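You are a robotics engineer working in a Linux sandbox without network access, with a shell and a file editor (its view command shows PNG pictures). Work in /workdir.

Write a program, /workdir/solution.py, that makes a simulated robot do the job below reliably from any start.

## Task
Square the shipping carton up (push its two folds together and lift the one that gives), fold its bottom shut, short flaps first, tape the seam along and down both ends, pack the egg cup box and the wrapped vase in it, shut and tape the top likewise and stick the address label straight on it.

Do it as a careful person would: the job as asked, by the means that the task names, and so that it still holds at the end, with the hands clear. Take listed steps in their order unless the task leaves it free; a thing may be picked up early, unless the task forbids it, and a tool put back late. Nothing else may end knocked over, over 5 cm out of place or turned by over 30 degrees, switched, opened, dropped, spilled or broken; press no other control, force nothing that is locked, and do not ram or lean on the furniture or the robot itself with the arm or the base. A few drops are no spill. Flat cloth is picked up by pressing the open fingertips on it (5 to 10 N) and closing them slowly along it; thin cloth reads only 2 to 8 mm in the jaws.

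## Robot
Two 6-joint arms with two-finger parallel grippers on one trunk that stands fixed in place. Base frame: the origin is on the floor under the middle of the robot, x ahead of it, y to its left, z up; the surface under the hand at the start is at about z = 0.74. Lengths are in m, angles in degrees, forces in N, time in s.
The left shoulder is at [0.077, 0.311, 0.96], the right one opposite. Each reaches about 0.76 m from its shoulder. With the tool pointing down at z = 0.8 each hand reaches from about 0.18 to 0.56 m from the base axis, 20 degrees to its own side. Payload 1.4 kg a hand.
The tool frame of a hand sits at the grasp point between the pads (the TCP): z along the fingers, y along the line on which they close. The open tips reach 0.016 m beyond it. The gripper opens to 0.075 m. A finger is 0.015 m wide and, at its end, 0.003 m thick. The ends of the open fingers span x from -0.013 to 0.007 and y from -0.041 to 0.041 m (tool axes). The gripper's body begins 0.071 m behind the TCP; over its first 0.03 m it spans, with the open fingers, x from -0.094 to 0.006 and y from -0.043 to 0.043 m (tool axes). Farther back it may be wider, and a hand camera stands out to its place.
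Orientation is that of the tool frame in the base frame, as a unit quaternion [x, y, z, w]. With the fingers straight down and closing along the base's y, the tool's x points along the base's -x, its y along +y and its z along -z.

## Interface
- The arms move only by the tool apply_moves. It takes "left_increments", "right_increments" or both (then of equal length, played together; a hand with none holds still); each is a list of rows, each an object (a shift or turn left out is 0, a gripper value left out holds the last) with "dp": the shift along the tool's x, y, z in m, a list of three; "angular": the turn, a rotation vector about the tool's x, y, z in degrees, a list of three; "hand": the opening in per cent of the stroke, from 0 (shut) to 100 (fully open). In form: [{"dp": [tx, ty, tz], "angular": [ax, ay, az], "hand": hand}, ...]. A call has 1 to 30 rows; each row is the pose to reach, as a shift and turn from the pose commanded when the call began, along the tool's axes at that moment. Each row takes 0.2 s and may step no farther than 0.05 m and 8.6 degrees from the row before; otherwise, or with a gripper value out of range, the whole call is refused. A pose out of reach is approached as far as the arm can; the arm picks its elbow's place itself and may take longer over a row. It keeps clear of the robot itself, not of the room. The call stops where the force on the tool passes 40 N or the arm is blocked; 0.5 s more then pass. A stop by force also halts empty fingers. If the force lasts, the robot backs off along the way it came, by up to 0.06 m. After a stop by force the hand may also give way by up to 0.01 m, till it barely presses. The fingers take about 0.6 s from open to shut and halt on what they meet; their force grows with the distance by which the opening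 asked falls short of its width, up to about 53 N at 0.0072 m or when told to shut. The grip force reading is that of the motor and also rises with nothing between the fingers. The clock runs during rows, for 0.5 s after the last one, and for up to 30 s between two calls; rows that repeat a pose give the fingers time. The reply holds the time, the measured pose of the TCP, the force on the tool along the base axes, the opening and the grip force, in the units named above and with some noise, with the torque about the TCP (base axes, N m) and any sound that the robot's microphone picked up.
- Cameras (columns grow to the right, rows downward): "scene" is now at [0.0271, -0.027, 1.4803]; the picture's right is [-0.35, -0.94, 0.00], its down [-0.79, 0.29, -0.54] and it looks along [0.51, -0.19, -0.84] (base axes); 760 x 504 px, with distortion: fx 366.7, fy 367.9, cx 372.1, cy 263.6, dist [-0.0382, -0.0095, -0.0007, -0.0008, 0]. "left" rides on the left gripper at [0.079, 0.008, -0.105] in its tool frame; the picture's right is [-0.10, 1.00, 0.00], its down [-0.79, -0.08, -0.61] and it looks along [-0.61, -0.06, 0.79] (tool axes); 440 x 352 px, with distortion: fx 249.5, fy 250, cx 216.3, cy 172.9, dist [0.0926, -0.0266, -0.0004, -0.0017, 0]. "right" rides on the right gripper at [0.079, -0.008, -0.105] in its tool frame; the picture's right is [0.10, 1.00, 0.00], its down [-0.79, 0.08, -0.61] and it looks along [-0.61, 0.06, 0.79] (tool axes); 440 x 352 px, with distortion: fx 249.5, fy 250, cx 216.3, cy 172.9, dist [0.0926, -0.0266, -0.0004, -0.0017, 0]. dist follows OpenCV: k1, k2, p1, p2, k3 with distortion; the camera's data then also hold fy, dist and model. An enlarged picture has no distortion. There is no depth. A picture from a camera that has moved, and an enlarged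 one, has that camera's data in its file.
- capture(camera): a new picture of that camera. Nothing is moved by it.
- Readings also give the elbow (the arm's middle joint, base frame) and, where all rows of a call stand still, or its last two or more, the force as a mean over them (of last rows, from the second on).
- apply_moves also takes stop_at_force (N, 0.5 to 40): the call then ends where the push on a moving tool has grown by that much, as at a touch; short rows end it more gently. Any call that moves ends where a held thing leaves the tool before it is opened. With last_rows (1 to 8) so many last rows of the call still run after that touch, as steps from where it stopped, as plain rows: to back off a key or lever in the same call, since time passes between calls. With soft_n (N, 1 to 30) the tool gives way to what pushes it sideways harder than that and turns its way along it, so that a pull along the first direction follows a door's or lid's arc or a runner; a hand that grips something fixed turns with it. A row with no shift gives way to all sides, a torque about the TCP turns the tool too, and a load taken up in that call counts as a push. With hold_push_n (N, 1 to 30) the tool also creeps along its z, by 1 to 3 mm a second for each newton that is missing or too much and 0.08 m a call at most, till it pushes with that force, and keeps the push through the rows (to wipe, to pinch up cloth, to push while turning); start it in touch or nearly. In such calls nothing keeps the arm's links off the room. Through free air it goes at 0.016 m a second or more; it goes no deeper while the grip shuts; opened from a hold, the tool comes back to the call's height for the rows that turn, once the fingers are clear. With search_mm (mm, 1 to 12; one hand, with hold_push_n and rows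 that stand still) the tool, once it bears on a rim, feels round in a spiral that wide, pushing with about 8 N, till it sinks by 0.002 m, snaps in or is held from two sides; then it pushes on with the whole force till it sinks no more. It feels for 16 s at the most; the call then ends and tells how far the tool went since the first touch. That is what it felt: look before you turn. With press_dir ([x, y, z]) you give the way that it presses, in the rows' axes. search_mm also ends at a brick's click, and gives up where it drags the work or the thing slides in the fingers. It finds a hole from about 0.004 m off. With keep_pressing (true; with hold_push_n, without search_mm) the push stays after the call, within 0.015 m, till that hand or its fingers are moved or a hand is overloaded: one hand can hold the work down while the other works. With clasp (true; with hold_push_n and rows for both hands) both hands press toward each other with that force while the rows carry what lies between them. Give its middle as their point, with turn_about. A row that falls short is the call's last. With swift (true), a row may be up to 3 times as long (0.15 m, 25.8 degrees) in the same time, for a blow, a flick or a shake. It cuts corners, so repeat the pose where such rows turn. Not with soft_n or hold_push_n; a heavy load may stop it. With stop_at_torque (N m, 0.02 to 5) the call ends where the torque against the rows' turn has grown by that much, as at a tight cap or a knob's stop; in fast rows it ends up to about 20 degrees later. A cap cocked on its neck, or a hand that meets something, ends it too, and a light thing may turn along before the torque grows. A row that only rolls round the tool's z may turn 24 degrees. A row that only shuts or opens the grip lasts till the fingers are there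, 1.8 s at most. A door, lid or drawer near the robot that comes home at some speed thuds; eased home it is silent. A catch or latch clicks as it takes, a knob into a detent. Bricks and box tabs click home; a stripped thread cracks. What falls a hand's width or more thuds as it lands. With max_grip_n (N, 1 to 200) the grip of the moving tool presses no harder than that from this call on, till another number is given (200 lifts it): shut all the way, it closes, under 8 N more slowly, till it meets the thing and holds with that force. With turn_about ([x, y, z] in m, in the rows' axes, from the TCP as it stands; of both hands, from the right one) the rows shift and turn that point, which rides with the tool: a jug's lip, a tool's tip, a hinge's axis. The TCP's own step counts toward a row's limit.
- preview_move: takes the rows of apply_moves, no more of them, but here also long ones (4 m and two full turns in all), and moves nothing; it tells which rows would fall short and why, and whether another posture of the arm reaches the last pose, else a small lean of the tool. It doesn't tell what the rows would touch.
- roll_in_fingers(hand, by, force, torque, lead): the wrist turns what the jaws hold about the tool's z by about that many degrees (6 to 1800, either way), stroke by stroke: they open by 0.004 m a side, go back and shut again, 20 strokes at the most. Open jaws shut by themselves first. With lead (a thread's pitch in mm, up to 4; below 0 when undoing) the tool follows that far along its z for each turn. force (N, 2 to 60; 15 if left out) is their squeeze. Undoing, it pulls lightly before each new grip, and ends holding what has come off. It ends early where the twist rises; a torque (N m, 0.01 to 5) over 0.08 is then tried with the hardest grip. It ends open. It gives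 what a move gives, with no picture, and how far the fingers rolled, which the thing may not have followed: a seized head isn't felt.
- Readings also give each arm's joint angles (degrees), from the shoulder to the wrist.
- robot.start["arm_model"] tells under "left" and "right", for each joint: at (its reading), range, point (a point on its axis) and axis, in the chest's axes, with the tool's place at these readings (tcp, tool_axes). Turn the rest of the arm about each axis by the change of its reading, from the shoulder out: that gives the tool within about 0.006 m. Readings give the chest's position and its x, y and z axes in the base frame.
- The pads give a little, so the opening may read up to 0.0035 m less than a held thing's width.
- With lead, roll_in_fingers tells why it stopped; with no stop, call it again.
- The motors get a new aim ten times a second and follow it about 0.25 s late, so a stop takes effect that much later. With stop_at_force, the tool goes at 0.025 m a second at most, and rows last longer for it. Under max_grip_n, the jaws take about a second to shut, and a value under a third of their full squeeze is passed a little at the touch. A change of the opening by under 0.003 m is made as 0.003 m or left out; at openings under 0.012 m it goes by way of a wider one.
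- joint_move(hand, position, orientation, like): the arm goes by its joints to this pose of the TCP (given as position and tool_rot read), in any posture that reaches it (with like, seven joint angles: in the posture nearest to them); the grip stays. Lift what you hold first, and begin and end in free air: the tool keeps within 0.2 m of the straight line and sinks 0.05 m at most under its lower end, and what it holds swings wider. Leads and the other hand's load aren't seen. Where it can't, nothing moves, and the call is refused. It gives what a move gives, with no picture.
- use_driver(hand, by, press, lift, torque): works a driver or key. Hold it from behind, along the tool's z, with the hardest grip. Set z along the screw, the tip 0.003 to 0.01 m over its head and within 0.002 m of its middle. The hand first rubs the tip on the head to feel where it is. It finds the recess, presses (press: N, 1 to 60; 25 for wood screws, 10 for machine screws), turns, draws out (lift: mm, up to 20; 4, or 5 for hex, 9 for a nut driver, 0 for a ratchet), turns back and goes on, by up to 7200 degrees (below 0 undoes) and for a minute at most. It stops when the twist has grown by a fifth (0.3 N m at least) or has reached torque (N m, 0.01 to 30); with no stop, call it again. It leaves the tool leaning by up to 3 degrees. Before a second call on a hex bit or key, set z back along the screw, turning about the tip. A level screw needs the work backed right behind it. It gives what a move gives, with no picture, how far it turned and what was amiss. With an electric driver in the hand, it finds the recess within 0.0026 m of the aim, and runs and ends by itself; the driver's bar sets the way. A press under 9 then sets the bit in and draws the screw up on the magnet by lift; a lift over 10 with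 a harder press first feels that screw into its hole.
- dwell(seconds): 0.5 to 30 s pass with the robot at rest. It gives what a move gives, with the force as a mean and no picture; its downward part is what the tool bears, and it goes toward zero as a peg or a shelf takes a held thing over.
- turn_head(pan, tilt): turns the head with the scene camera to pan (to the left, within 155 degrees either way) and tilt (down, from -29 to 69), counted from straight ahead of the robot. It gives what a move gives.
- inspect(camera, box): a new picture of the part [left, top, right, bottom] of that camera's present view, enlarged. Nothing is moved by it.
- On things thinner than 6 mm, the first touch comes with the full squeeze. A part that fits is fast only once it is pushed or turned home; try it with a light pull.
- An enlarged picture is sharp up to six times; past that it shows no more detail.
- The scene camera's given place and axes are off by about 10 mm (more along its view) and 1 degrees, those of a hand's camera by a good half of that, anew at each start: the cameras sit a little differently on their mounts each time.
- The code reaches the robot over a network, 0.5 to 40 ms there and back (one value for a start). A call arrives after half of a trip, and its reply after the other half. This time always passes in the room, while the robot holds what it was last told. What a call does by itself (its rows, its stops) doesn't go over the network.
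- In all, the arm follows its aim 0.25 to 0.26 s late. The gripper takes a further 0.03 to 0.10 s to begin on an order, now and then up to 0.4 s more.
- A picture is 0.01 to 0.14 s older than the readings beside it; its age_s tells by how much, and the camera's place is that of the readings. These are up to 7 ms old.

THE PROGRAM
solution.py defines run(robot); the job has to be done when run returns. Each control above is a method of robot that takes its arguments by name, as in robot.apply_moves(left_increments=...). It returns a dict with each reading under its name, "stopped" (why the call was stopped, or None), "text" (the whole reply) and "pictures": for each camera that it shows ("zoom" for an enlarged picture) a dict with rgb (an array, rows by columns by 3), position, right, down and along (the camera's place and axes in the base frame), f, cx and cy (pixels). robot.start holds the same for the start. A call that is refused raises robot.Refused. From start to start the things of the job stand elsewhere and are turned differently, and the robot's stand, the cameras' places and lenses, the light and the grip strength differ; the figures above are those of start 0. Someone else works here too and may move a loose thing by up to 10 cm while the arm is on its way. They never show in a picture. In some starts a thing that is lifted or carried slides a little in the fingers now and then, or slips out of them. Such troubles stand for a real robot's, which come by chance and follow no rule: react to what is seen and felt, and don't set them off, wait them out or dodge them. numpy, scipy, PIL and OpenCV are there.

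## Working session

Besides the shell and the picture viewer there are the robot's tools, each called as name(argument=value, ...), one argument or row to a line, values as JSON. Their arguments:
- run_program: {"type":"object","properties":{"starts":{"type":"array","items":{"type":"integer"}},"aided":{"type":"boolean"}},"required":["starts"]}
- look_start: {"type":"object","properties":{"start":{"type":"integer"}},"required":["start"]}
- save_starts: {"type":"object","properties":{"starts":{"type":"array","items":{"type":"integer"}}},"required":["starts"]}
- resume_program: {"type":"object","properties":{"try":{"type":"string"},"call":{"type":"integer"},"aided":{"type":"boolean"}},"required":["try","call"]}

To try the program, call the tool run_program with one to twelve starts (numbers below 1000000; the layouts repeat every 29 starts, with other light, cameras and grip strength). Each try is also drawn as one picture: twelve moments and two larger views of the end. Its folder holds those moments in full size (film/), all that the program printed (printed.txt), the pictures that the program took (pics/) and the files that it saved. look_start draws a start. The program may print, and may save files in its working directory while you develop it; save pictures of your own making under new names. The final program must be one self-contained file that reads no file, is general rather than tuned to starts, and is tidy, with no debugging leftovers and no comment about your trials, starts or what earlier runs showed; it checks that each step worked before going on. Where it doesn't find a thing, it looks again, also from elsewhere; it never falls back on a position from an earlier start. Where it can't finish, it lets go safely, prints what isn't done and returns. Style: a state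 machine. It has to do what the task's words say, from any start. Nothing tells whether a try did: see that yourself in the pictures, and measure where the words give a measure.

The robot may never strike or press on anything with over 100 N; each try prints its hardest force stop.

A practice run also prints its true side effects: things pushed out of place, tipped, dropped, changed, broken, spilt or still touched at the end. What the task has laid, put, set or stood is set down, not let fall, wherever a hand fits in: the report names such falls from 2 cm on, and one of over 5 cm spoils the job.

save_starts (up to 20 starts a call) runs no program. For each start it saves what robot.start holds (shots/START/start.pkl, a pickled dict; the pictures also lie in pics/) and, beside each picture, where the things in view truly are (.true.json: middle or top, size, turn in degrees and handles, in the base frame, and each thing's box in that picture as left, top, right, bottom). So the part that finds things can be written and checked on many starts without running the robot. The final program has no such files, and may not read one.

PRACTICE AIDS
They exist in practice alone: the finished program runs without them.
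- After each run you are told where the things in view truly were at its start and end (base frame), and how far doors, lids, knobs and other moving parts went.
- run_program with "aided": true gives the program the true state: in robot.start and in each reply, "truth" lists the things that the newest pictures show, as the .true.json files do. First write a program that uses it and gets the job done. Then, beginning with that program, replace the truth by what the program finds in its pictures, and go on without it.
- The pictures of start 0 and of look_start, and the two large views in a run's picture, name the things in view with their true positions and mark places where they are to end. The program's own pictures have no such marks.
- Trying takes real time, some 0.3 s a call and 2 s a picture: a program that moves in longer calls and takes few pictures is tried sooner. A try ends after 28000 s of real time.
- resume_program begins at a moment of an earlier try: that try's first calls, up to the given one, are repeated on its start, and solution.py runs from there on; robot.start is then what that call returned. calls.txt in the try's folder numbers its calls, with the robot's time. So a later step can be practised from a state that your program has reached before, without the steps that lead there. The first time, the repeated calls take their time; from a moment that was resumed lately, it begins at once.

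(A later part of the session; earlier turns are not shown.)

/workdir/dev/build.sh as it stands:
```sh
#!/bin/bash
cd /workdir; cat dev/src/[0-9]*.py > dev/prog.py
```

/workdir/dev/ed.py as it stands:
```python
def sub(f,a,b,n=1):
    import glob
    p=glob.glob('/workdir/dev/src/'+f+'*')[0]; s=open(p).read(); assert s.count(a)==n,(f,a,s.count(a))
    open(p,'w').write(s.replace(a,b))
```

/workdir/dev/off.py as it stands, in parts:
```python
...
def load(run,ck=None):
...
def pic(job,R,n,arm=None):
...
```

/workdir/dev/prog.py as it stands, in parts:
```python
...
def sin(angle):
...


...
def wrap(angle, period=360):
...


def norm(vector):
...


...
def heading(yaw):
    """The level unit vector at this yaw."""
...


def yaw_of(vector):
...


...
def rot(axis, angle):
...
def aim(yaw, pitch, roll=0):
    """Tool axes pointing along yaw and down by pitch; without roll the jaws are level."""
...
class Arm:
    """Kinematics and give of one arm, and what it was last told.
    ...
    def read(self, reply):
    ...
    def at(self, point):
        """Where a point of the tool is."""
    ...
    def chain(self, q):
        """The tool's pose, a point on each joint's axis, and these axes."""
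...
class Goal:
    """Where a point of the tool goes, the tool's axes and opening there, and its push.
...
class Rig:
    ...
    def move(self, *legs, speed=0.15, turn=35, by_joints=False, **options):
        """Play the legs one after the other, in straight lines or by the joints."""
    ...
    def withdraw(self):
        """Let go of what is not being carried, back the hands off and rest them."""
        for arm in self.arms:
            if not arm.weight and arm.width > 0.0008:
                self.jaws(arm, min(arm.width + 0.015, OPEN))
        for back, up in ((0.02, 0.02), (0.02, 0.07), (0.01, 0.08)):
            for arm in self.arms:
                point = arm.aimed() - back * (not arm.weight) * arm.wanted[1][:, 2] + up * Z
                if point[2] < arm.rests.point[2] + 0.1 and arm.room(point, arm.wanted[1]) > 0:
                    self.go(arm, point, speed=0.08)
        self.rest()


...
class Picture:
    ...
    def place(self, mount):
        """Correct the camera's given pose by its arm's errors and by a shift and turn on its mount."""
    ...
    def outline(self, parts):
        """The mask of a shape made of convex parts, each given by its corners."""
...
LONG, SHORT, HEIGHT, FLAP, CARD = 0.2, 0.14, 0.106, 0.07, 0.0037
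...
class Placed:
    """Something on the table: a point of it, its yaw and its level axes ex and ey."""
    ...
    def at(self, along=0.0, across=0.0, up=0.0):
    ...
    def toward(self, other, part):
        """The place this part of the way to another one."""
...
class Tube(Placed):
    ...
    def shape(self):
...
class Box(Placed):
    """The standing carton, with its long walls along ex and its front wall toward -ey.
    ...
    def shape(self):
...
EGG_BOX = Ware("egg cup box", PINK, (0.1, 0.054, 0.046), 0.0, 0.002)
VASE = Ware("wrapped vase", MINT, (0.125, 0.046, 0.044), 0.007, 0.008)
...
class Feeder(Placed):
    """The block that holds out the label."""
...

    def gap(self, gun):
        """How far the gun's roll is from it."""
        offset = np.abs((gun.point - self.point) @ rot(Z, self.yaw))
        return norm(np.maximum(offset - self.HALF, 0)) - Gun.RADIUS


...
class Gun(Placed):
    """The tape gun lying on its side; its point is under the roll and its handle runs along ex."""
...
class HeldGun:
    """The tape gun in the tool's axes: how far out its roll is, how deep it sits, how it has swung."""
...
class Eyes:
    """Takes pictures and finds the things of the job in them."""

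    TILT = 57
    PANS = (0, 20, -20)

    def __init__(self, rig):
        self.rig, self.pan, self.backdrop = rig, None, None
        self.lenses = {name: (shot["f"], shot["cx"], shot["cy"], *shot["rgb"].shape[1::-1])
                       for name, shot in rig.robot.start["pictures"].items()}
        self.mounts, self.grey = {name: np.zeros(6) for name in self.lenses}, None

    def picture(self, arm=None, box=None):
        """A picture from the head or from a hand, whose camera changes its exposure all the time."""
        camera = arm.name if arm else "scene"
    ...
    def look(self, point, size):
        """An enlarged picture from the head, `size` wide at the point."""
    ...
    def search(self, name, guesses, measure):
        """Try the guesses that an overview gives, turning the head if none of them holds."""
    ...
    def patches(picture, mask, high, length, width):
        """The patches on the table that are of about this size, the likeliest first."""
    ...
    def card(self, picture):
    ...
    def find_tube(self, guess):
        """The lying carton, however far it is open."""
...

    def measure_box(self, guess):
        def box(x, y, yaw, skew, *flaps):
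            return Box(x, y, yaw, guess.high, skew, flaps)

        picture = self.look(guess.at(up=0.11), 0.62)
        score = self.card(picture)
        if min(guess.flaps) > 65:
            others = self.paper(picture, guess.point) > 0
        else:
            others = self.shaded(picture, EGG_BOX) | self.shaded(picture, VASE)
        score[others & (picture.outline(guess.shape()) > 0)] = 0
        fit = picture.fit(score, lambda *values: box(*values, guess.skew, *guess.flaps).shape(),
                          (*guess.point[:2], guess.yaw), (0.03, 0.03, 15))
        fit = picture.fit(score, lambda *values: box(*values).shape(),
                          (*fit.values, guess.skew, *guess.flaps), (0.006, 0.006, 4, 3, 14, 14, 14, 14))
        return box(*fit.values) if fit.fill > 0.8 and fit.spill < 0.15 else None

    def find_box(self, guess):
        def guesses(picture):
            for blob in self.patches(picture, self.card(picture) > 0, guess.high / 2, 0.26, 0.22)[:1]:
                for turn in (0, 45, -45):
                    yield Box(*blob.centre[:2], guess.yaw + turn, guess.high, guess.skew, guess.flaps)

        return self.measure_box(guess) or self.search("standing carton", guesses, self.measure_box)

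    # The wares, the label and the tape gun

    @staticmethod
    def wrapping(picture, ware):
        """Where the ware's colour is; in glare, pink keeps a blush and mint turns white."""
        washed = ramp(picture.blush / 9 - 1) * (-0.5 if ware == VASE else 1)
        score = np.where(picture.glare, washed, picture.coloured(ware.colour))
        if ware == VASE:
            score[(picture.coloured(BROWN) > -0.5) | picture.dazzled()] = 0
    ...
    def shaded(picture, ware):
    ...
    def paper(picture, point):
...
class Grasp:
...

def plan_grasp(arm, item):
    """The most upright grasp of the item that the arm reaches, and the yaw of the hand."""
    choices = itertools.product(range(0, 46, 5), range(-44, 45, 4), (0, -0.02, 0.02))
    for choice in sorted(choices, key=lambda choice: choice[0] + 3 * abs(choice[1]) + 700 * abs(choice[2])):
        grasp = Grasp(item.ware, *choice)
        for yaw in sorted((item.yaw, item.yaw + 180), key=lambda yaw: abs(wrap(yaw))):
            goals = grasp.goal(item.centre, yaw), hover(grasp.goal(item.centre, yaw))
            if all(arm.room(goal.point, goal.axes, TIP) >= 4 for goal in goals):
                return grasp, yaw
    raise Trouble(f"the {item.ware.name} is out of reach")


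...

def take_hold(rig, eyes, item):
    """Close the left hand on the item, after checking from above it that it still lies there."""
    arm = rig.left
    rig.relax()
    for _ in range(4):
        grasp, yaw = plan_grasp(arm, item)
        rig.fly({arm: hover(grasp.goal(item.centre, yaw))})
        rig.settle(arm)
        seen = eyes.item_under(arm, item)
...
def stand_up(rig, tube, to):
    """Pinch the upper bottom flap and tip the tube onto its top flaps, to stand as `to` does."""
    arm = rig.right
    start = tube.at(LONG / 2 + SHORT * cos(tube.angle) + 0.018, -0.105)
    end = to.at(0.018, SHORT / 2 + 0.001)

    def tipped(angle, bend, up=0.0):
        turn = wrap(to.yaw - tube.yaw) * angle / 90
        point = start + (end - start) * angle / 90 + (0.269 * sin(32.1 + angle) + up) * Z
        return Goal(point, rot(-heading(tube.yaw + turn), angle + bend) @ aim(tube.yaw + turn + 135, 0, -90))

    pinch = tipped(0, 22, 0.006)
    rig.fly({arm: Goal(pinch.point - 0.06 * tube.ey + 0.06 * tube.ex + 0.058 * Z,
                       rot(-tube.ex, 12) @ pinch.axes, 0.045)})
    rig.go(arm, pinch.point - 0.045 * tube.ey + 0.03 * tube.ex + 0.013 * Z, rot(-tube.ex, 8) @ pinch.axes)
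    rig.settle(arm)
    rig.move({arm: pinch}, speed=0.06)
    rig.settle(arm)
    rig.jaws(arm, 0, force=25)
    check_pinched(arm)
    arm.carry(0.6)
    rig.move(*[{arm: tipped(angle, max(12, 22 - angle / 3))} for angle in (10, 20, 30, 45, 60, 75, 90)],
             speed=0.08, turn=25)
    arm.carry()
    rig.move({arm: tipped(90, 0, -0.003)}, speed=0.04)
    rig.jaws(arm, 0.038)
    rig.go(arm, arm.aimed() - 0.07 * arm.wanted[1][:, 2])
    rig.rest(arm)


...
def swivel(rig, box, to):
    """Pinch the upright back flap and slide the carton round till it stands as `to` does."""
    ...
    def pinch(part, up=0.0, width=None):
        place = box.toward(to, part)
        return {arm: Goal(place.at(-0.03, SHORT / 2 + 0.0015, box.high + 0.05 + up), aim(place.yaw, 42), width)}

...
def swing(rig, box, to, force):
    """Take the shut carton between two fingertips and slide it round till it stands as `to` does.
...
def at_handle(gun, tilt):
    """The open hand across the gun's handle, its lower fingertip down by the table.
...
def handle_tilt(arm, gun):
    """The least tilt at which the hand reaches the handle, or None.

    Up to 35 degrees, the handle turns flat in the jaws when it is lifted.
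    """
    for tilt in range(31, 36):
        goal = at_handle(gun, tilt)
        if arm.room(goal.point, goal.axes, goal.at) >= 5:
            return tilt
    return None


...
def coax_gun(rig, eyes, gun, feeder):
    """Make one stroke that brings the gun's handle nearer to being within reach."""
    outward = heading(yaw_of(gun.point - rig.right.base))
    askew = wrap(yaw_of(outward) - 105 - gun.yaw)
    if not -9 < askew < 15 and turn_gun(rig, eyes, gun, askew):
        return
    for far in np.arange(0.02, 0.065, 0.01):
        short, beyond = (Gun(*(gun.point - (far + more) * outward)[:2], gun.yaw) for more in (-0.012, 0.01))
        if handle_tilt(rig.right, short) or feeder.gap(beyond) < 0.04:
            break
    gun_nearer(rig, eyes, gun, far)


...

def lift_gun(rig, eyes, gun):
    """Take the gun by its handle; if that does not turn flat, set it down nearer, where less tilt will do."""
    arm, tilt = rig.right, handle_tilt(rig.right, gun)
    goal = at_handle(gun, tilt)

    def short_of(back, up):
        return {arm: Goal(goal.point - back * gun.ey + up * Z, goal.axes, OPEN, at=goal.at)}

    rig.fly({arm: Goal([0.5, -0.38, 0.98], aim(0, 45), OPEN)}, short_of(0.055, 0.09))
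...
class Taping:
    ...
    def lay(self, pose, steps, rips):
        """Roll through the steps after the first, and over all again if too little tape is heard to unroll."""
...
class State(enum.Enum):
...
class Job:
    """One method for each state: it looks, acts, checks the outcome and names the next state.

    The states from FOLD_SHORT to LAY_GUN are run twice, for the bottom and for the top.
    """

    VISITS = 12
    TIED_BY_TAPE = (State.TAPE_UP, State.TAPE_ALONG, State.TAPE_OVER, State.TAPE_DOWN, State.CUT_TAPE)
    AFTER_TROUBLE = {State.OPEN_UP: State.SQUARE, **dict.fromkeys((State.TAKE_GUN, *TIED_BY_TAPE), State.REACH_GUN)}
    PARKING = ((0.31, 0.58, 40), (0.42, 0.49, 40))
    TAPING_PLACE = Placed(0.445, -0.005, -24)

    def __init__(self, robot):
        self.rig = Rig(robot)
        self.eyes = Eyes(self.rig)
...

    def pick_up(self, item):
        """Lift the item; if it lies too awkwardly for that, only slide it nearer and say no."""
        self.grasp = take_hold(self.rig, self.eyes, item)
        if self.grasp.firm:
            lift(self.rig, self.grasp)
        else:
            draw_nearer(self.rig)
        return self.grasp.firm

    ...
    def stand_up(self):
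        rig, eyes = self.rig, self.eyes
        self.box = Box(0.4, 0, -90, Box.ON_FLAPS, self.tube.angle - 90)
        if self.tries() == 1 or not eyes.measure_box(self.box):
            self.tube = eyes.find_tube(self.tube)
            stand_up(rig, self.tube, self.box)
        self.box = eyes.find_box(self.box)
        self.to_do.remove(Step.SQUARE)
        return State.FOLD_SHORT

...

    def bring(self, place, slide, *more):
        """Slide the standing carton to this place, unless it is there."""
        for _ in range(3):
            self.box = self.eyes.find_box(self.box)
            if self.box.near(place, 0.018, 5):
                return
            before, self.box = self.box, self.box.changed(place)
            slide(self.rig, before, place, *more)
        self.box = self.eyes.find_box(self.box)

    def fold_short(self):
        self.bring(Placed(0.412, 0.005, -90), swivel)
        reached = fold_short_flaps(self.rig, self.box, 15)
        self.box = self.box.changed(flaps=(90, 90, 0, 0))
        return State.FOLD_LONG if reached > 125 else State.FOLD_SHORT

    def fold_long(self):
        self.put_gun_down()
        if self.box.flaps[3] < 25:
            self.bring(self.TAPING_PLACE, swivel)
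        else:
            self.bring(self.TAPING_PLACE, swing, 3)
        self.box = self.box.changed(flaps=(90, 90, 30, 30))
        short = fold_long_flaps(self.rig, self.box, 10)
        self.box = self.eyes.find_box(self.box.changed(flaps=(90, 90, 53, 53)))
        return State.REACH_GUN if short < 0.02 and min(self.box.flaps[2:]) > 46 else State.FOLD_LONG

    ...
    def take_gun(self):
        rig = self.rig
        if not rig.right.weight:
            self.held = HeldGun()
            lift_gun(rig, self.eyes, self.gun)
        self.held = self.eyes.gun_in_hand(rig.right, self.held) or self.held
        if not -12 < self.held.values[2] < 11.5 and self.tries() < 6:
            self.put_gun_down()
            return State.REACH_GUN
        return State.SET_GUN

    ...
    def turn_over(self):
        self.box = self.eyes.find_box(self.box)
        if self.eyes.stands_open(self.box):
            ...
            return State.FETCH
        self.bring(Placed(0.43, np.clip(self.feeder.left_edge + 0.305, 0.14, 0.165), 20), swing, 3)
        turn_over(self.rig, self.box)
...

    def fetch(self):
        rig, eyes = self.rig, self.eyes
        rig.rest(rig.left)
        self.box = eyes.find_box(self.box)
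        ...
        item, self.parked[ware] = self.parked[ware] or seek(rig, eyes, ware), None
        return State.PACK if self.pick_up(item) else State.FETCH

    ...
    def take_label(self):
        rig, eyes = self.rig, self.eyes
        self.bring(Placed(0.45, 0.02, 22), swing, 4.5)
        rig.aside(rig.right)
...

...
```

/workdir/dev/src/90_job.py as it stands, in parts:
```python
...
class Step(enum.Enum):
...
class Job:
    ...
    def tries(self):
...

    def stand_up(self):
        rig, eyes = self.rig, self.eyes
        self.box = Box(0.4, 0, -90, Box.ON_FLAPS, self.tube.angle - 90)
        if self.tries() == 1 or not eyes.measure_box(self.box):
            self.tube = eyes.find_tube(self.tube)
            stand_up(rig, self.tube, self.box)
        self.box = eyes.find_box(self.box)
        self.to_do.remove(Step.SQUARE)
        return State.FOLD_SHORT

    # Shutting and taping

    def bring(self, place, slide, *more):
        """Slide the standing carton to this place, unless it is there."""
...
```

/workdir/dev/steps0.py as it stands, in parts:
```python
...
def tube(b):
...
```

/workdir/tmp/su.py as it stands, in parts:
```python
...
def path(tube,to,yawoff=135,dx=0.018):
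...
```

```bash
cd /workdir; python3 - <<'EOF'
import sys; sys.path.insert(0,'dev')
from ed import sub
old=open('dev/src/48_eyes.py').read()
i=old.index("    def measure_box(self, guess):"); j=old.index("    # The wares, the label and the tape gun")
sub('48', old[i:j], '''    def fit_box(self, picture, guess):
        """The standing carton that fits best near the guess, and how well it does, up to 1."""
        def box(x, y, yaw, skew, *flaps):
            return Box(x, y, yaw, guess.high, skew, flaps)

        score = self.card(picture)
        if min(guess.flaps) > 65:
            others = self.paper(picture, guess.point) > 0
        else:
            others = self.shaded(picture, EGG_BOX) | self.shaded(picture, VASE)
        score[others & (picture.outline(guess.shape()) > 0)] = 0
        fit = picture.fit(score, lambda *values: box(*values, guess.skew, *guess.flaps).shape(),
                          (*guess.point[:2], guess.yaw), (0.03, 0.03, 15))
        fit = picture.fit(score, lambda *values: box(*values).shape(),
                          (*fit.values, guess.skew, *guess.flaps), (0.006, 0.006, 4, 3, 14, 14, 14, 14))
        return box(*fit.values), fit.fill - fit.spill

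    def box_guesses(self, picture, like):
        """Cartons like this one where the picture shows card, with other turns and long flaps."""
        for blob in self.patches(picture, self.card(picture) > 0, like.high / 2, 0.26, 0.22)[:1]:
            for turn, flaps in itertools.product((0, 35, -35, 70), (like.flaps[2:], (20, 20))):
                yield Box(*blob.centre[:2], like.yaw + turn, like.high, 0, (*like.flaps[:2], *flaps))

    def measure_box(self, guess, least=0.72):
        picture, fits = self.look(guess.at(up=0.11), 0.62), []
        for start in itertools.chain([guess], self.box_guesses(picture, guess)):
            fits.append(self.fit_box(picture, start))
            if fits[-1][1] > self.CLOSE_FIT:
                break
        box, quality = max(fits, key=lambda fit: fit[1])
        return box if quality > least else None

    def find_box(self, guess):
        return self.measure_box(guess) or self.search(
            "standing carton", lambda picture: itertools.islice(self.box_guesses(picture, guess), 1), self.measure_box)

''')
sub('48',"    PANS = (0, 20, -20)\n","    PANS = (0, 20, -20)\n    CLOSE_FIT = 0.9\n")
sub('90',"not eyes.measure_box(self.box):","not eyes.measure_box(self.box, eyes.CLOSE_FIT):")
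# stand up
sub('55',"    rig.move(*[{arm: tipped(angle, max(12, 22 - angle / 3))} for angle in (10, 20, 30, 45, 60, 75, 90)],\n             speed=0.08, turn=25)",
"    rig.move(*[{arm: tipped(angle, np.interp(angle, (0, 30, 75, 90), (22, 12, 12, 5)))}\n               for angle in (10, 20, 30, 45, 60, 75, 90)], speed=0.08, turn=25)")
sub('30',"((0.02, 0.02), (0.02, 0.07), (0.01, 0.08))","((0.035, 0.01), (0.015, 0.08), (0, 0.08))")
# bring
sub('90','''    def bring(self, place, slide, *more):
        """Slide the standing carton to this place, unless it is there."""''','''    def bring(self, place):
        """Slide the standing carton to this place, unless it is there."""''')
sub('90',"            slide(self.rig, before, place, *more)\n","""            if before.flaps[3] < 25:
                swivel(self.rig, before, place)
            else:
                swing(self.rig, before, place, 3 if self.bottom_up else 4.5)
""")
sub('90',"self.bring(Placed(0.412, 0.005, -90), swivel)","self.bring(Placed(0.412, 0.005, -90))")
sub('90','''        if self.box.flaps[3] < 25:
            self.bring(self.TAPING_PLACE, swivel)
        else:
            self.bring(self.TAPING_PLACE, swing, 3)
''','''        self.bring(self.TAPING_PLACE)
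''')
sub('90',"0.165), 20), swing, 3)","0.165), 20))")
sub('90',"self.bring(Placed(0.45, 0.02, 22), swing, 4.5)","self.bring(Placed(0.45, 0.02, 22))")
sub('60','''        place = box.toward(to, part)
        return {arm: Goal(place.at(-0.03, SHORT / 2 + 0.0015, box.high + 0.05 + up), aim(place.yaw, 42), width)}''',
'''        place, leans = box.toward(to, part), (1 - part) * 0.05 * sin(max(box.flaps[3] - 5, 0))
        return {arm: Goal(place.at(-0.03, SHORT / 2 + 0.0015 - leans, box.high + 0.05 + up), aim(place.yaw, 42), width)}''')
# wares off the middle
sub('50','''def plan_grasp(arm, item):
    """The most upright grasp of the item that the arm reaches, and the yaw of the hand."""
    choices = itertools.product(range(0, 46, 5), range(-44, 45, 4), (0, -0.02, 0.02))
    for choice in sorted(choices, key=lambda choice: choice[0] + 3 * abs(choice[1]) + 700 * abs(choice[2])):''',
'''def plan_grasp(arm, item, along):
    """The most upright grasp of the item that the arm reaches, at best this far along it, and the hand's yaw."""
    choices = itertools.product(range(0, 46, 5), range(-44, 45, 4), (along, -0.02, 0.02))
    for choice in sorted(choices, key=lambda choice: choice[0] + 3 * abs(choice[1]) + 700 * abs(choice[2] - along)):''')
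sub('50',"def take_hold(rig, eyes, item):","def take_hold(rig, eyes, item, along):")
sub('50',"plan_grasp(arm, item)\n        rig.fly","plan_grasp(arm, item, along)\n        rig.fly")
sub('90',"def pick_up(self, item):","def pick_up(self, item, along=0.0):")
sub('90',"take_hold(self.rig, self.eyes, item)","take_hold(self.rig, self.eyes, item, along)")
sub('90','''    def fetch(self):
        rig, eyes''','''    def fetch(self):
        """Take a ware off its middle, so that in the carton it leaves one short flap room to bend far in."""
        rig, eyes''')
sub('90',"return State.PACK if self.pick_up(item) else State.FETCH","return State.PACK if self.pick_up(item, 0.016) else State.FETCH")
sub('90',"VISITS = 12","VISITS = 16")
# feeder
sub('45','''    def gap(self, gun):
        """How far the gun's roll is from it."""
        offset = np.abs((gun.point - self.point) @ rot(Z, self.yaw))
        return norm(np.maximum(offset - self.HALF, 0)) - Gun.RADIUS
''','''    def distance(self, point):
        return norm(np.maximum(np.abs((point - self.point) @ rot(Z, self.yaw)) - self.HALF, 0))

    def gap(self, gun):
        """How far the gun's roll is from it."""
        return self.distance(gun.point) - Gun.RADIUS

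    def hand_room(self, gun):
        """How far from it the base of the lower finger is while the hand takes the gun."""
        return self.distance(gun.at(HeldGun.OUT + 0.015, -0.065))
''')
sub('70',"        if handle_tilt(rig.right, short) or feeder.gap(beyond) < 0.04:\n","        if handle_tilt(rig.right, short) or feeder.gap(beyond) < 0.04 or feeder.hand_room(beyond) < 0.012:\n")
sub('70',"def lift_gun(rig, eyes, gun):","def lift_gun(rig, eyes, gun, feeder):")
sub('70','''    goal = at_handle(gun, tilt)

    def short_of(back, up):
        return''','''    goal, room = at_handle(gun, tilt), max(feeder.hand_room(gun) - 0.003, 0.011)

    def short_of(back, up):
        back = min(back, room + up * (up > 0.03))
        return''')
sub('90',"lift_gun(rig, self.eyes, self.gun)","lift_gun(rig, self.eyes, self.gun, self.feeder)")
EOF
sh dev/build.sh; python3 dev/unused.py
cat > tmp/bq2.py <<'EOF'
import sys,re,glob,time; sys.path.insert(0,'/workdir/dev')
from off import *
def test(run,cases):
    job,R=load(run); e=job.eyes
    for n,g in cases:
        p=pic(job,R,n); e.look=lambda *a:p; t=time.time(); qs=[]
        f=Eyes.fit_box
        e.fit_box=lambda pp,gg:(lambda r:(qs.append(round(r[1],2)),r)[1])(f(e,pp,gg))
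        b=e.measure_box(g)
        print(run,n,qs,b and (b.point[:2].round(3),round(b.yaw),round(b.skew),np.round(b.flaps)),f'{time.time()-t:.0f}s')
test('138_start2912',[(650,Box(.44,-.009,-25,.11,-1,(90,90,53,53))),(687,Box(.445,-.005,-24,.11,-1,(96,97,34,8))),(702,Box(.445,-.005,-24,.11,17,(96,93,-18,-17))),(717,Box(.445,-.005,-24,.11,22,(92,88,-32,-16))),(285,Box(.442,-.003,-24,.179,-3,(90,90,53,53)))])
test('138_start2900',[(182,Box(.4,0,-90,.179,2)),(163,Box(.4,0,-90,.179,2))])
EOF
python3 tmp/bq2.py; python3 - <<'EOF'
import sys,pickle; sys.path.insert(0,'/workdir/dev')
from prog import *
D=pickle.load(open('/workdir/tmp/lay.pkl','rb')); arm=Arm('right')
for k,v in sorted(D.items()):
    g=Gun(*v[:3]); fd=Feeder(Placed(*Placed(*v[3:6]).at(-0.026)[:2],v[5])); out=heading(yaw_of(g.point-arm.base)); ask=wrap(yaw_of(out)-105-g.yaw)
    yaw=g.yaw if -9<ask<15 or handle_tilt(arm,g) else g.yaw+ask
    row=[(far,handle_tilt(arm,h),fd.hand_room(h)) for far in np.arange(0,0.16,0.01) for h in [Gun(*(g.point-far*out)[:2],yaw)]]
    row=[r for r in row if r[1]][:4]
    if row and row[-1][2]<0.04: print(k,[(round(a,2),b,round(c*1000)) for a,b,c in row])
EOF
```

```text
def run
local shape part
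local shape part
long lines []
138_start2912 650 [np.float64(0.79), np.float64(0.8), np.float64(0.98)] (array([ 0.374, -0.062]), -41, -1, array([92., 93., 34.,  8.])) 1s
138_start2912 687 [np.float64(0.71), np.float64(0.98)] (array([ 0.374, -0.063]), -41, -1, array([96., 97., 34.,  8.])) 1s
138_start2912 702 [np.float64(0.75), np.float64(0.93)] (array([ 0.36 , -0.059]), -38, -1, array([92., 87., -7.,  7.])) 1s
138_start2912 717 [np.float64(0.73), np.float64(0.93)] (array([ 0.355, -0.067]), -33, 1, array([92., 88., -4.,  7.])) 1s
138_start2912 285 [np.float64(0.96)] (array([ 0.432, -0.025]), -21, 1, array([94., 91., 35., 44.])) 0s
138_start2900 182 [np.float64(0.91)] (array([0.277, 0.009]), -101, -2, array([ 12.,  -2.,  34., -27.])) 0s
138_start2900 163 [np.float64(0.95)] (array([0.384, 0.032]), -88, 2, array([ 15.,  10., -26., -13.])) 0s
8 [(np.float64(0.02), 34, 24), (np.float64(0.03), 32, 14), (np.float64(0.04), 31, 4), (np.float64(0.05), 31, 0)]
9 [(np.float64(0.01), 35, 60), (np.float64(0.02), 32, 52), (np.float64(0.03), 31, 45), (np.float64(0.04), 31, 39)]
13 [(np.float64(0.0), 31, 47), (np.float64(0.01), 31, 38), (np.float64(0.02), 31, 29), (np.float64(0.03), 31, 22)]
26 [(np.float64(0.07), 35, 57), (np.float64(0.08), 32, 49), (np.float64(0.09), 31, 42), (np.float64(0.1), 31, 36)]
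```

```bash
cd /workdir; for r in runs/13[3478]_*; do grep -A0 -h "find_box" $r/trace.txt | head -1 | sed 's/.*skew/skew/; s/err.*//' ; done | tr -d '\n' | sed 's/flaps //g; s/\.0//g; s/skew//g'
```

```text
 -1 [0, -2, 6, -4]  -2 [0, -2, -1, -3]  -1 [0, -1, 8, -3]  -0 [1, -2, 7, -5]  -2 [0, -1, 3, -3]  -1 [0, -2, 7, -4]  -1 [-0, -1, 2, -3]  -1 [0, -2, -2, -5]  -0 [1, -1, 1, -1]  -1 [0, -2, 2, -3]  -1 [-0, -1, 1, -2]  -1 [-0, -1, 6, -4]  -1 [0, -1, -8, 0]  -0 [0, -2, 1, -2]  0 [2, -2, 0, -0]  -0 [1, -2, -0, -3]  -1 [1, -1, 1, -3]  -1 [-0, -2, 9, -3]  -2 [1, -1, -0, -2]  -1 [-0, -1, 4, -4]  -1 [-0, -1, 3, -6]  -1 [0, -1, 6, -4]  -0 [-0, -1, -1, -3]  -0 [1, -2, 1, -1]  0 [1, -2, 1, -5]  -0 [-0, -2, 0, -4]  -1 [2, -1, -3, -0]  -1 [-0, -1, 12, -3]  -1 [1, -1, 4, -2]  -3 [0, -2, 1, -4]  -1 [-0, -2, -2, -4]  -1 [-0, -1, 2, -6]  -2 [0, -2, 7, -5]  -2 [10, -0, 30, -34]  -0 [0, -2, 3, -2]  -2 [-0, -1, -3, -6]  -0 [1, -2, 6, -5]  -2 [0, -2, 5, -4]  -1 [0, -2, 3, -4]  -0 [1, -2, 2, -5]  -1 [0, -1, 4, -4]  -1 [-0, -1, -2, -3]  1 [1, -2, 1, -2]  -0 [0, -2, 0, -4] 
```

```bash
cd /workdir; python3 - <<'EOF'
import sys; sys.path.insert(0,'dev')
from ed import sub
old=open('dev/src/90_job.py').read()
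i=old.index("    def stand_up(self):"); j=old.index("    # Shutting and taping")
sub('90', old[i:j], '''    def stand_up(self):
        """A carton that still lies has the outline of a standing one whose long flaps are spread wide."""
        rig, eyes = self.rig, self.eyes
        place = Box(0.4, 0, -90, Box.ON_FLAPS, self.tube.angle - 90)
        self.box = eyes.measure_box(place) if self.tries() > 1 else None
        if self.box and min(self.box.flaps[2:]) > -18:
            self.to_do.remove(Step.SQUARE)
            return State.FOLD_SHORT
        self.tube = eyes.find_tube(self.tube)
        stand_up(rig, self.tube, place)
        return State.STAND_UP

''')
sub('48',"def measure_box(self, guess, least=0.72):","def measure_box(self, guess):")
sub('48',"fits[-1][1] > self.CLOSE_FIT","fits[-1][1] > 0.9")
sub('48',"quality > least","quality > 0.72")
sub('48',"    CLOSE_FIT = 0.9\n","")
EOF
sh dev/build.sh; python3 dev/unused.py; python3 tmp/bq2.py | cut -c1-200; cat dev/cfg.json; cat solution.py
```

```text
def run
local shape part
local shape part
long lines []
138_start2912 650 [np.float64(0.79), np.float64(0.8), np.float64(0.98)] (array([ 0.374, -0.062]), -41, -1, array([92., 93., 34.,  8.])) 1s
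138_start2912 687 [np.float64(0.71), np.float64(0.98)] (array([ 0.374, -0.063]), -41, -1, array([96., 97., 34.,  8.])) 1s
138_start2912 702 [np.float64(0.75), np.float64(0.93)] (array([ 0.36 , -0.059]), -38, -1, array([92., 87., -7.,  7.])) 1s
138_start2912 717 [np.float64(0.73), np.float64(0.93)] (array([ 0.355, -0.067]), -33, 1, array([92., 88., -4.,  7.])) 1s
138_start2912 285 [np.float64(0.96)] (array([ 0.432, -0.025]), -21, 1, array([94., 91., 35., 44.])) 0s
138_start2900 182 [np.float64(0.91)] (array([0.277, 0.009]), -101, -2, array([ 12.,  -2.,  34., -27.])) 0s
138_start2900 163 [np.float64(0.95)] (array([0.384, 0.032]), -88, 2, array([ 15.,  10., -26., -13.])) 0s
{"snap":{},"visits":6,"film":1,"away":1,"far":1}
import sys
sys.path.insert(0,'/workdir/dev')
def run(robot):
    import exp
    exp.run(robot)
```

run_program(
  starts=[2900,2912,2908,1186,1166,2905,2942,2945,2947,2950,2953,2956],
  aided=true,
)

```text
start 2900: the program ran to its end; ended at 1127 s after 811 calls; force stops 0; side effects: none; picture: runs/139_start2900/film.png
truly, at the start (base frame, m): shipping carton middle [0.418, -0.008, 0.742], turned -100.0 degrees; egg cup box middle [0.435, 0.176, 0.763], turned -57.0 degrees; shipping carton inside top [0.372, 0.001, 0.813], turned -100.0 degrees; wrapped vase middle [0.605, 0.137, 0.762], turned 7.0 degrees; address label middle [0.317, -0.351, 0.815], turned -76.0 degrees; shipping carton back bottom flap middle [0.305, -0.129, 0.751], turned to 0.0 degrees (shut 90.0, open 0.0); shipping carton left bottom flap middle [0.34, 0.037, 0.748], turned to 0.0 degrees (shut 90.0, open 0.0); shipping carton front bottom flap middle [0.331, 0.008, 0.742], turned to 0.0 degrees (shut 90.0, open 0.0); shipping carton back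 wall middle [0.393, -0.146, 0.751], turned to 178.0 degrees (shut 90.0, open 0.0); shipping carton left wall middle [0.424, 0.022, 0.748], turned to 2.0 degrees (shut 90.0, open 0.0); shipping carton back top flap middle [0.48, -0.162, 0.751], turned to 0.0 degrees (shut 90.0, open 0.0); shipping carton left top flap middle [0.507, 0.006, 0.748], turned to 0.0 degrees (shut 90.0, open 0.0); label feeder middle [0.342, -0.344, 0.777], turned -76.0 degrees; shipping carton front top flap middle [0.506, -0.024, 0.742], turned to 0.0 degrees (shut 90.0, open 0.0)
truly, at the end (base frame, m): shipping carton middle [0.479, -0.047, 0.795], turned -161.0 degrees; egg cup box middle [0.435, 0.042, 0.77], turned 18.0 degrees; shipping carton inside top [0.455, 0.021, 0.748], turned -161.0 degrees; wrapped vase middle [0.448, -0.027, 0.769], turned 15.0 degrees; address label middle [0.457, 0.004, 0.85], turned -71.0 degrees; label feeder middle [0.342, -0.344, 0.777], turned -76.0 degrees; red tape gun middle [0.582, -0.42, 0.769], turned 112.0 degrees; shipping carton back wall middle [0.428, 0.088, 0.795], turned to 91.6 degrees (shut 90.0, open 0.0); shipping carton back top flap middle [0.44, 0.054, 0.848], turned to 90.2 degrees (shut 90.0, open 0.0); shipping carton left top flap middle [0.516, 0.041, 0.844], turned to 89.9 degrees (shut 90.0, open 0.0); shipping carton front top flap middle [0.467, -0.013, 0.848], turned to 90.2 degrees (shut 90.0, open 0.0); shipping carton right wall middle [0.357, -0.012, 0.795], turned to 88.4 degrees (shut 90.0, open 0.0); shipping carton back bottom flap middle [0.44, 0.054, 0.742], turned to 90.0 degrees (shut 90.0, open 0.0); shipping carton left wall middle [0.55, 0.054, 0.795], turned to 88.4 degrees (shut 90.0, open 0.0);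 shipping carton left bottom flap middle [0.516, 0.041, 0.745], turned to 89.7 degrees (shut 90.0, open 0.0)
truly, parts that move: shipping carton back bottom flap turns from 90 (shut) to 0 (open) degrees: 0 at the start, -14.2 to 90.4 on the way, 90 at the end; shipping carton left bottom flap turns from 90 (shut) to 0 (open) degrees: 0 at the start, 0 to 150.4 on the way, 89.7 at the end; shipping carton front bottom flap turns from 90 (shut) to 0 (open) degrees: 0 at the start, 0 to 90.4 on the way, 90 at the end; shipping carton back wall turns from 90 (shut) to 0 (open) degrees: 178 at the start, 45 to 178 on the way, 91.6 at the end; shipping carton left wall turns from 90 (shut) to 0 (open) degrees: 2 at the start, 2 to 135.1 on the way, 88.4 at the end; shipping carton back top flap turns from 90 (shut) to 0 (open) degrees: 0 at the start, -0.6 to 90.4 on the way, 90.2 at the end; shipping carton left top flap turns from 90 (shut) to 0 (open) degrees: 0 at the start, -0.9 to 148.8 on the way, 89.9 at the end; shipping carton front top flap turns from 90 (shut) to 0 (open) degrees: 0 at the start, -0.4 to 90.3 on the way, 90.2 at the end
Trouble while trying to move the wares out of the way: the move was stopped: stopped in row 6 (left hand): the held thing left the tool; the commanded pose is now the measured one.
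Trouble while trying to move the wares out of the way: the wrapped vase is not in the hand.
  ~ 372 heard: snap
  ~ 701 heard: snap, rip
  ~ 707 heard: snap
 SURVEY@0 CLEAR@39 CLEAR@62 CLEAR@87 CLEAR@96 DRAW_IN@117 OPEN_UP@145 SQUARE@166 SQUARE@192 STAND_UP@195 STAND_UP@210 FOLD_SHORT@213 FOLD_LONG@237 REACH_GUN@272 REACH_GUN@286 TAKE_GUN@292 SET_GUN@309 TAPE_UP@323 TAPE_ALONG@334 TAPE_OVER@351 TAPE_DOWN@359 CUT_TAPE@368 CHECK_TAPE@374 LAY_GUN@384 TURN_OVER@399 TURN_OVER@429 FETCH2@433 PACK2@452 FETCH2@466 PACK2@484 FETCH2@497 FOLD_SHORT2@503 FOLD_LONG2@539 FOLD_LONG2@580 REACH_GUN2@623 TAKE_GUN2@629 SET_GUN2@645 TAPE_UP2@659 TAPE_ALONG2@671 TAPE_OVER2@687 TAPE_DOWN2@695 CUT_TAPE2@703 CHECK_TAPE2@709 LAY_GUN2@719 TAKE_LABEL2@731 STICK_LABEL2@765 RUB_LABEL2@784 TIDY2@799 -> DONE 804 2464s bb=90 bt=90 fb=90 ft=90 lb=89 lt=89 lw=88 rb=89 rt=89 front [0.479, -0.047, 0.795] -161/90
label [ 2. 17. 55.] 0 []

start 2912: the program ran to its end; ended at 1119 s after 796 calls; force stops 0; side effects: none; picture: runs/139_start2912/film.png
truly, at the start (base frame, m): shipping carton middle [0.497, 0.05, 0.742], turned -104.0 degrees; egg cup box middle [0.532, 0.284, 0.763], turned -112.0 degrees; shipping carton inside top [0.451, 0.061, 0.813], turned -104.0 degrees; wrapped vase middle [0.643, 0.234, 0.762], turned -83.0 degrees; address label middle [0.393, -0.257, 0.815], turned -117.0 degrees; shipping carton back bottom flap middle [0.378, -0.065, 0.751], turned to 0.0 degrees (shut 90.0, open 0.0); shipping carton back wall middle [0.464, -0.086, 0.751], turned to 178.0 degrees (shut 90.0, open 0.0); shipping carton front bottom flap middle [0.411, 0.071, 0.742], turned to 0.0 degrees (shut 90.0, open 0.0); shipping carton left bottom flap middle [0.421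, 0.099, 0.748], turned to 0.0 degrees (shut 90.0, open 0.0); label feeder middle [0.416, -0.269, 0.777], turned -117.0 degrees; shipping carton left wall middle [0.504, 0.079, 0.748], turned to 2.0 degrees (shut 90.0, open 0.0); shipping carton back top flap middle [0.55, -0.107, 0.751], turned to 0.0 degrees (shut 90.0, open 0.0); shipping carton front top flap middle [0.583, 0.029, 0.742], turned to 0.0 degrees (shut 90.0, open 0.0); shipping carton left top flap middle [0.587, 0.06, 0.748], turned to 0.0 degrees (shut 90.0, open 0.0)
truly, at the end (base frame, m): shipping carton middle [0.478, -0.047, 0.795], turned -159.0 degrees; egg cup box middle [0.43, 0.043, 0.77], turned -159.0 degrees; wrapped vase middle [0.452, -0.021, 0.769], turned -163.0 degrees; address label middle [0.455, 0.002, 0.85], turned -70.0 degrees; label feeder middle [0.416, -0.269, 0.777], turned -117.0 degrees; shipping carton back wall middle [0.425, 0.087, 0.795], turned to 91.2 degrees (shut 90.0, open 0.0); shipping carton back top flap middle [0.438, 0.053, 0.848], turned to 90.1 degrees (shut 90.0, open 0.0); shipping carton left top flap middle [0.514, 0.043, 0.844], turned to 89.9 degrees (shut 90.0, open 0.0); shipping carton right wall middle [0.356, -0.016, 0.795], turned to 88.8 degrees (shut 90.0, open 0.0); shipping carton front top flap middle [0.466, -0.013, 0.848], turned to 90.2 degrees (shut 90.0, open 0.0); shipping carton left wall middle [0.547, 0.056, 0.795], turned to 88.8 degrees (shut 90.0, open 0.0); shipping carton left bottom flap middle [0.514, 0.043, 0.745], turned to 89.7 degrees (shut 90.0, open 0.0)
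truly, parts that move: shipping carton back bottom flap turns from 90 (shut) to 0 (open) degrees: 0 at the start, -17.3 to 90.4 on the way, 90 at the end; shipping carton back wall turns from 90 (shut) to 0 (open) degrees: 178 at the start, 45 to 178 on the way, 91.2 at the end; shipping carton front bottom flap turns from 90 (shut) to 0 (open) degrees: 0 at the start, -0.1 to 90.4 on the way, 90 at the end; shipping carton left bottom flap turns from 90 (shut) to 0 (open) degrees: 0 at the start, 0 to 150 on the way, 89.7 at the end; shipping carton left wall turns from 90 (shut) to 0 (open) degrees: 2 at the start, 2 to 135.1 on the way, 88.8 at the end; shipping carton back top flap turns from 90 (shut) to 0 (open) degrees: 0 at the start, -1.2 to 90.4 on the way, 90.1 at the end; shipping carton front top flap turns from 90 (shut) to 0 (open) degrees: 0 at the start, -0.7 to 90.3 on the way, 90.2 at the end; shipping carton left top flap turns from 90 (shut) to 0 (open) degrees: 0 at the start, -1.3 to 148 on the way, 89.9 at the end
  ~ 371 heard: snap
  ~ 653 heard: snap, rip
  ~ 658 heard: snap, rip, snap, rip, snap, rip
  ~ 665 heard: snap
 SURVEY@0 CLEAR@39 CLEAR@67 DRAW_IN@90 OPEN_UP@107 SQUARE@129 SQUARE@155 STAND_UP@158 STAND_UP@175 FOLD_SHORT@178 FOLD_LONG@201 REACH_GUN@235 REACH_GUN@250 REACH_GUN@263 REACH_GUN@279 TAKE_GUN@285 SET_GUN@305 TAPE_UP@325 TAPE_ALONG@335 TAPE_OVER@350 TAPE_DOWN@358 CUT_TAPE@367 CHECK_TAPE@373 LAY_GUN@383 TURN_OVER@401 TURN_OVER@432 FETCH2@436 PACK2@455 FETCH2@470 PACK2@486 FETCH2@500 FOLD_SHORT2@506 FOLD_LONG2@541 REACH_GUN2@581 TAKE_GUN2@587 SET_GUN2@602 TAPE_UP2@617 TAPE_ALONG2@626 TAPE_OVER2@641 TAPE_DOWN2@648 CUT_TAPE2@655 CHECK_TAPE2@660 LAY_GUN2@670 TAKE_LABEL2@684 STICK_LABEL2@734 RUB_LABEL2@754 TIDY2@770 TIDY2@784 -> DONE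 789 2412s bb=90 bt=90 fb=90 ft=90 lb=89 lt=89 lw=88 rb=89 rt=89 front [0.478, -0.047, 0.795] -159/90
label [ 3. 18. 55.] -1 []

start 2908: the program ran to its end; ended at 216 s after 172 calls; force stops 0; side effects: none; picture: runs/139_start2908/film.png
truly, at the start (base frame, m): shipping carton middle [0.502, 0.053, 0.742], turned -82.0 degrees; egg cup box middle [0.553, 0.253, 0.763], turned 0.0 degrees; shipping carton inside top [0.455, 0.047, 0.813], turned -82.0 degrees; wrapped vase middle [0.701, 0.062, 0.762], turned 71.0 degrees; address label middle [0.514, -0.329, 0.815], turned -97.0 degrees; shipping carton back bottom flap middle [0.432, -0.097, 0.751], turned to 0.0 degrees (shut 90.0, open 0.0); shipping carton left bottom flap middle [0.414, 0.072, 0.748], turned to 0.0 degrees (shut 90.0, open 0.0); shipping carton front bottom flap middle [0.414, 0.042, 0.742], turned to 0.0 degrees (shut 90.0, open 0.0); shipping carton left wall middle [0.498, 0.083, 0.748], turned to 2.0 degrees (shut 90.0, open 0.0); shipping carton back wall middle [0.52, -0.086, 0.751], turned to 178.0 degrees (shut 90.0, open 0.0); shipping carton left top flap middle [0.582, 0.094, 0.748], turned to 0.0 degrees (shut 90.0, open 0.0); shipping carton front top flap middle [0.59, 0.065, 0.742], turned to 0.0 degrees (shut 90.0, open 0.0); shipping carton back top flap middle [0.608, -0.074, 0.751], turned to 0.0 degrees (shut 90.0, open 0.0); label feeder middle [0.54, -0.333, 0.777], turned -97.0 degrees
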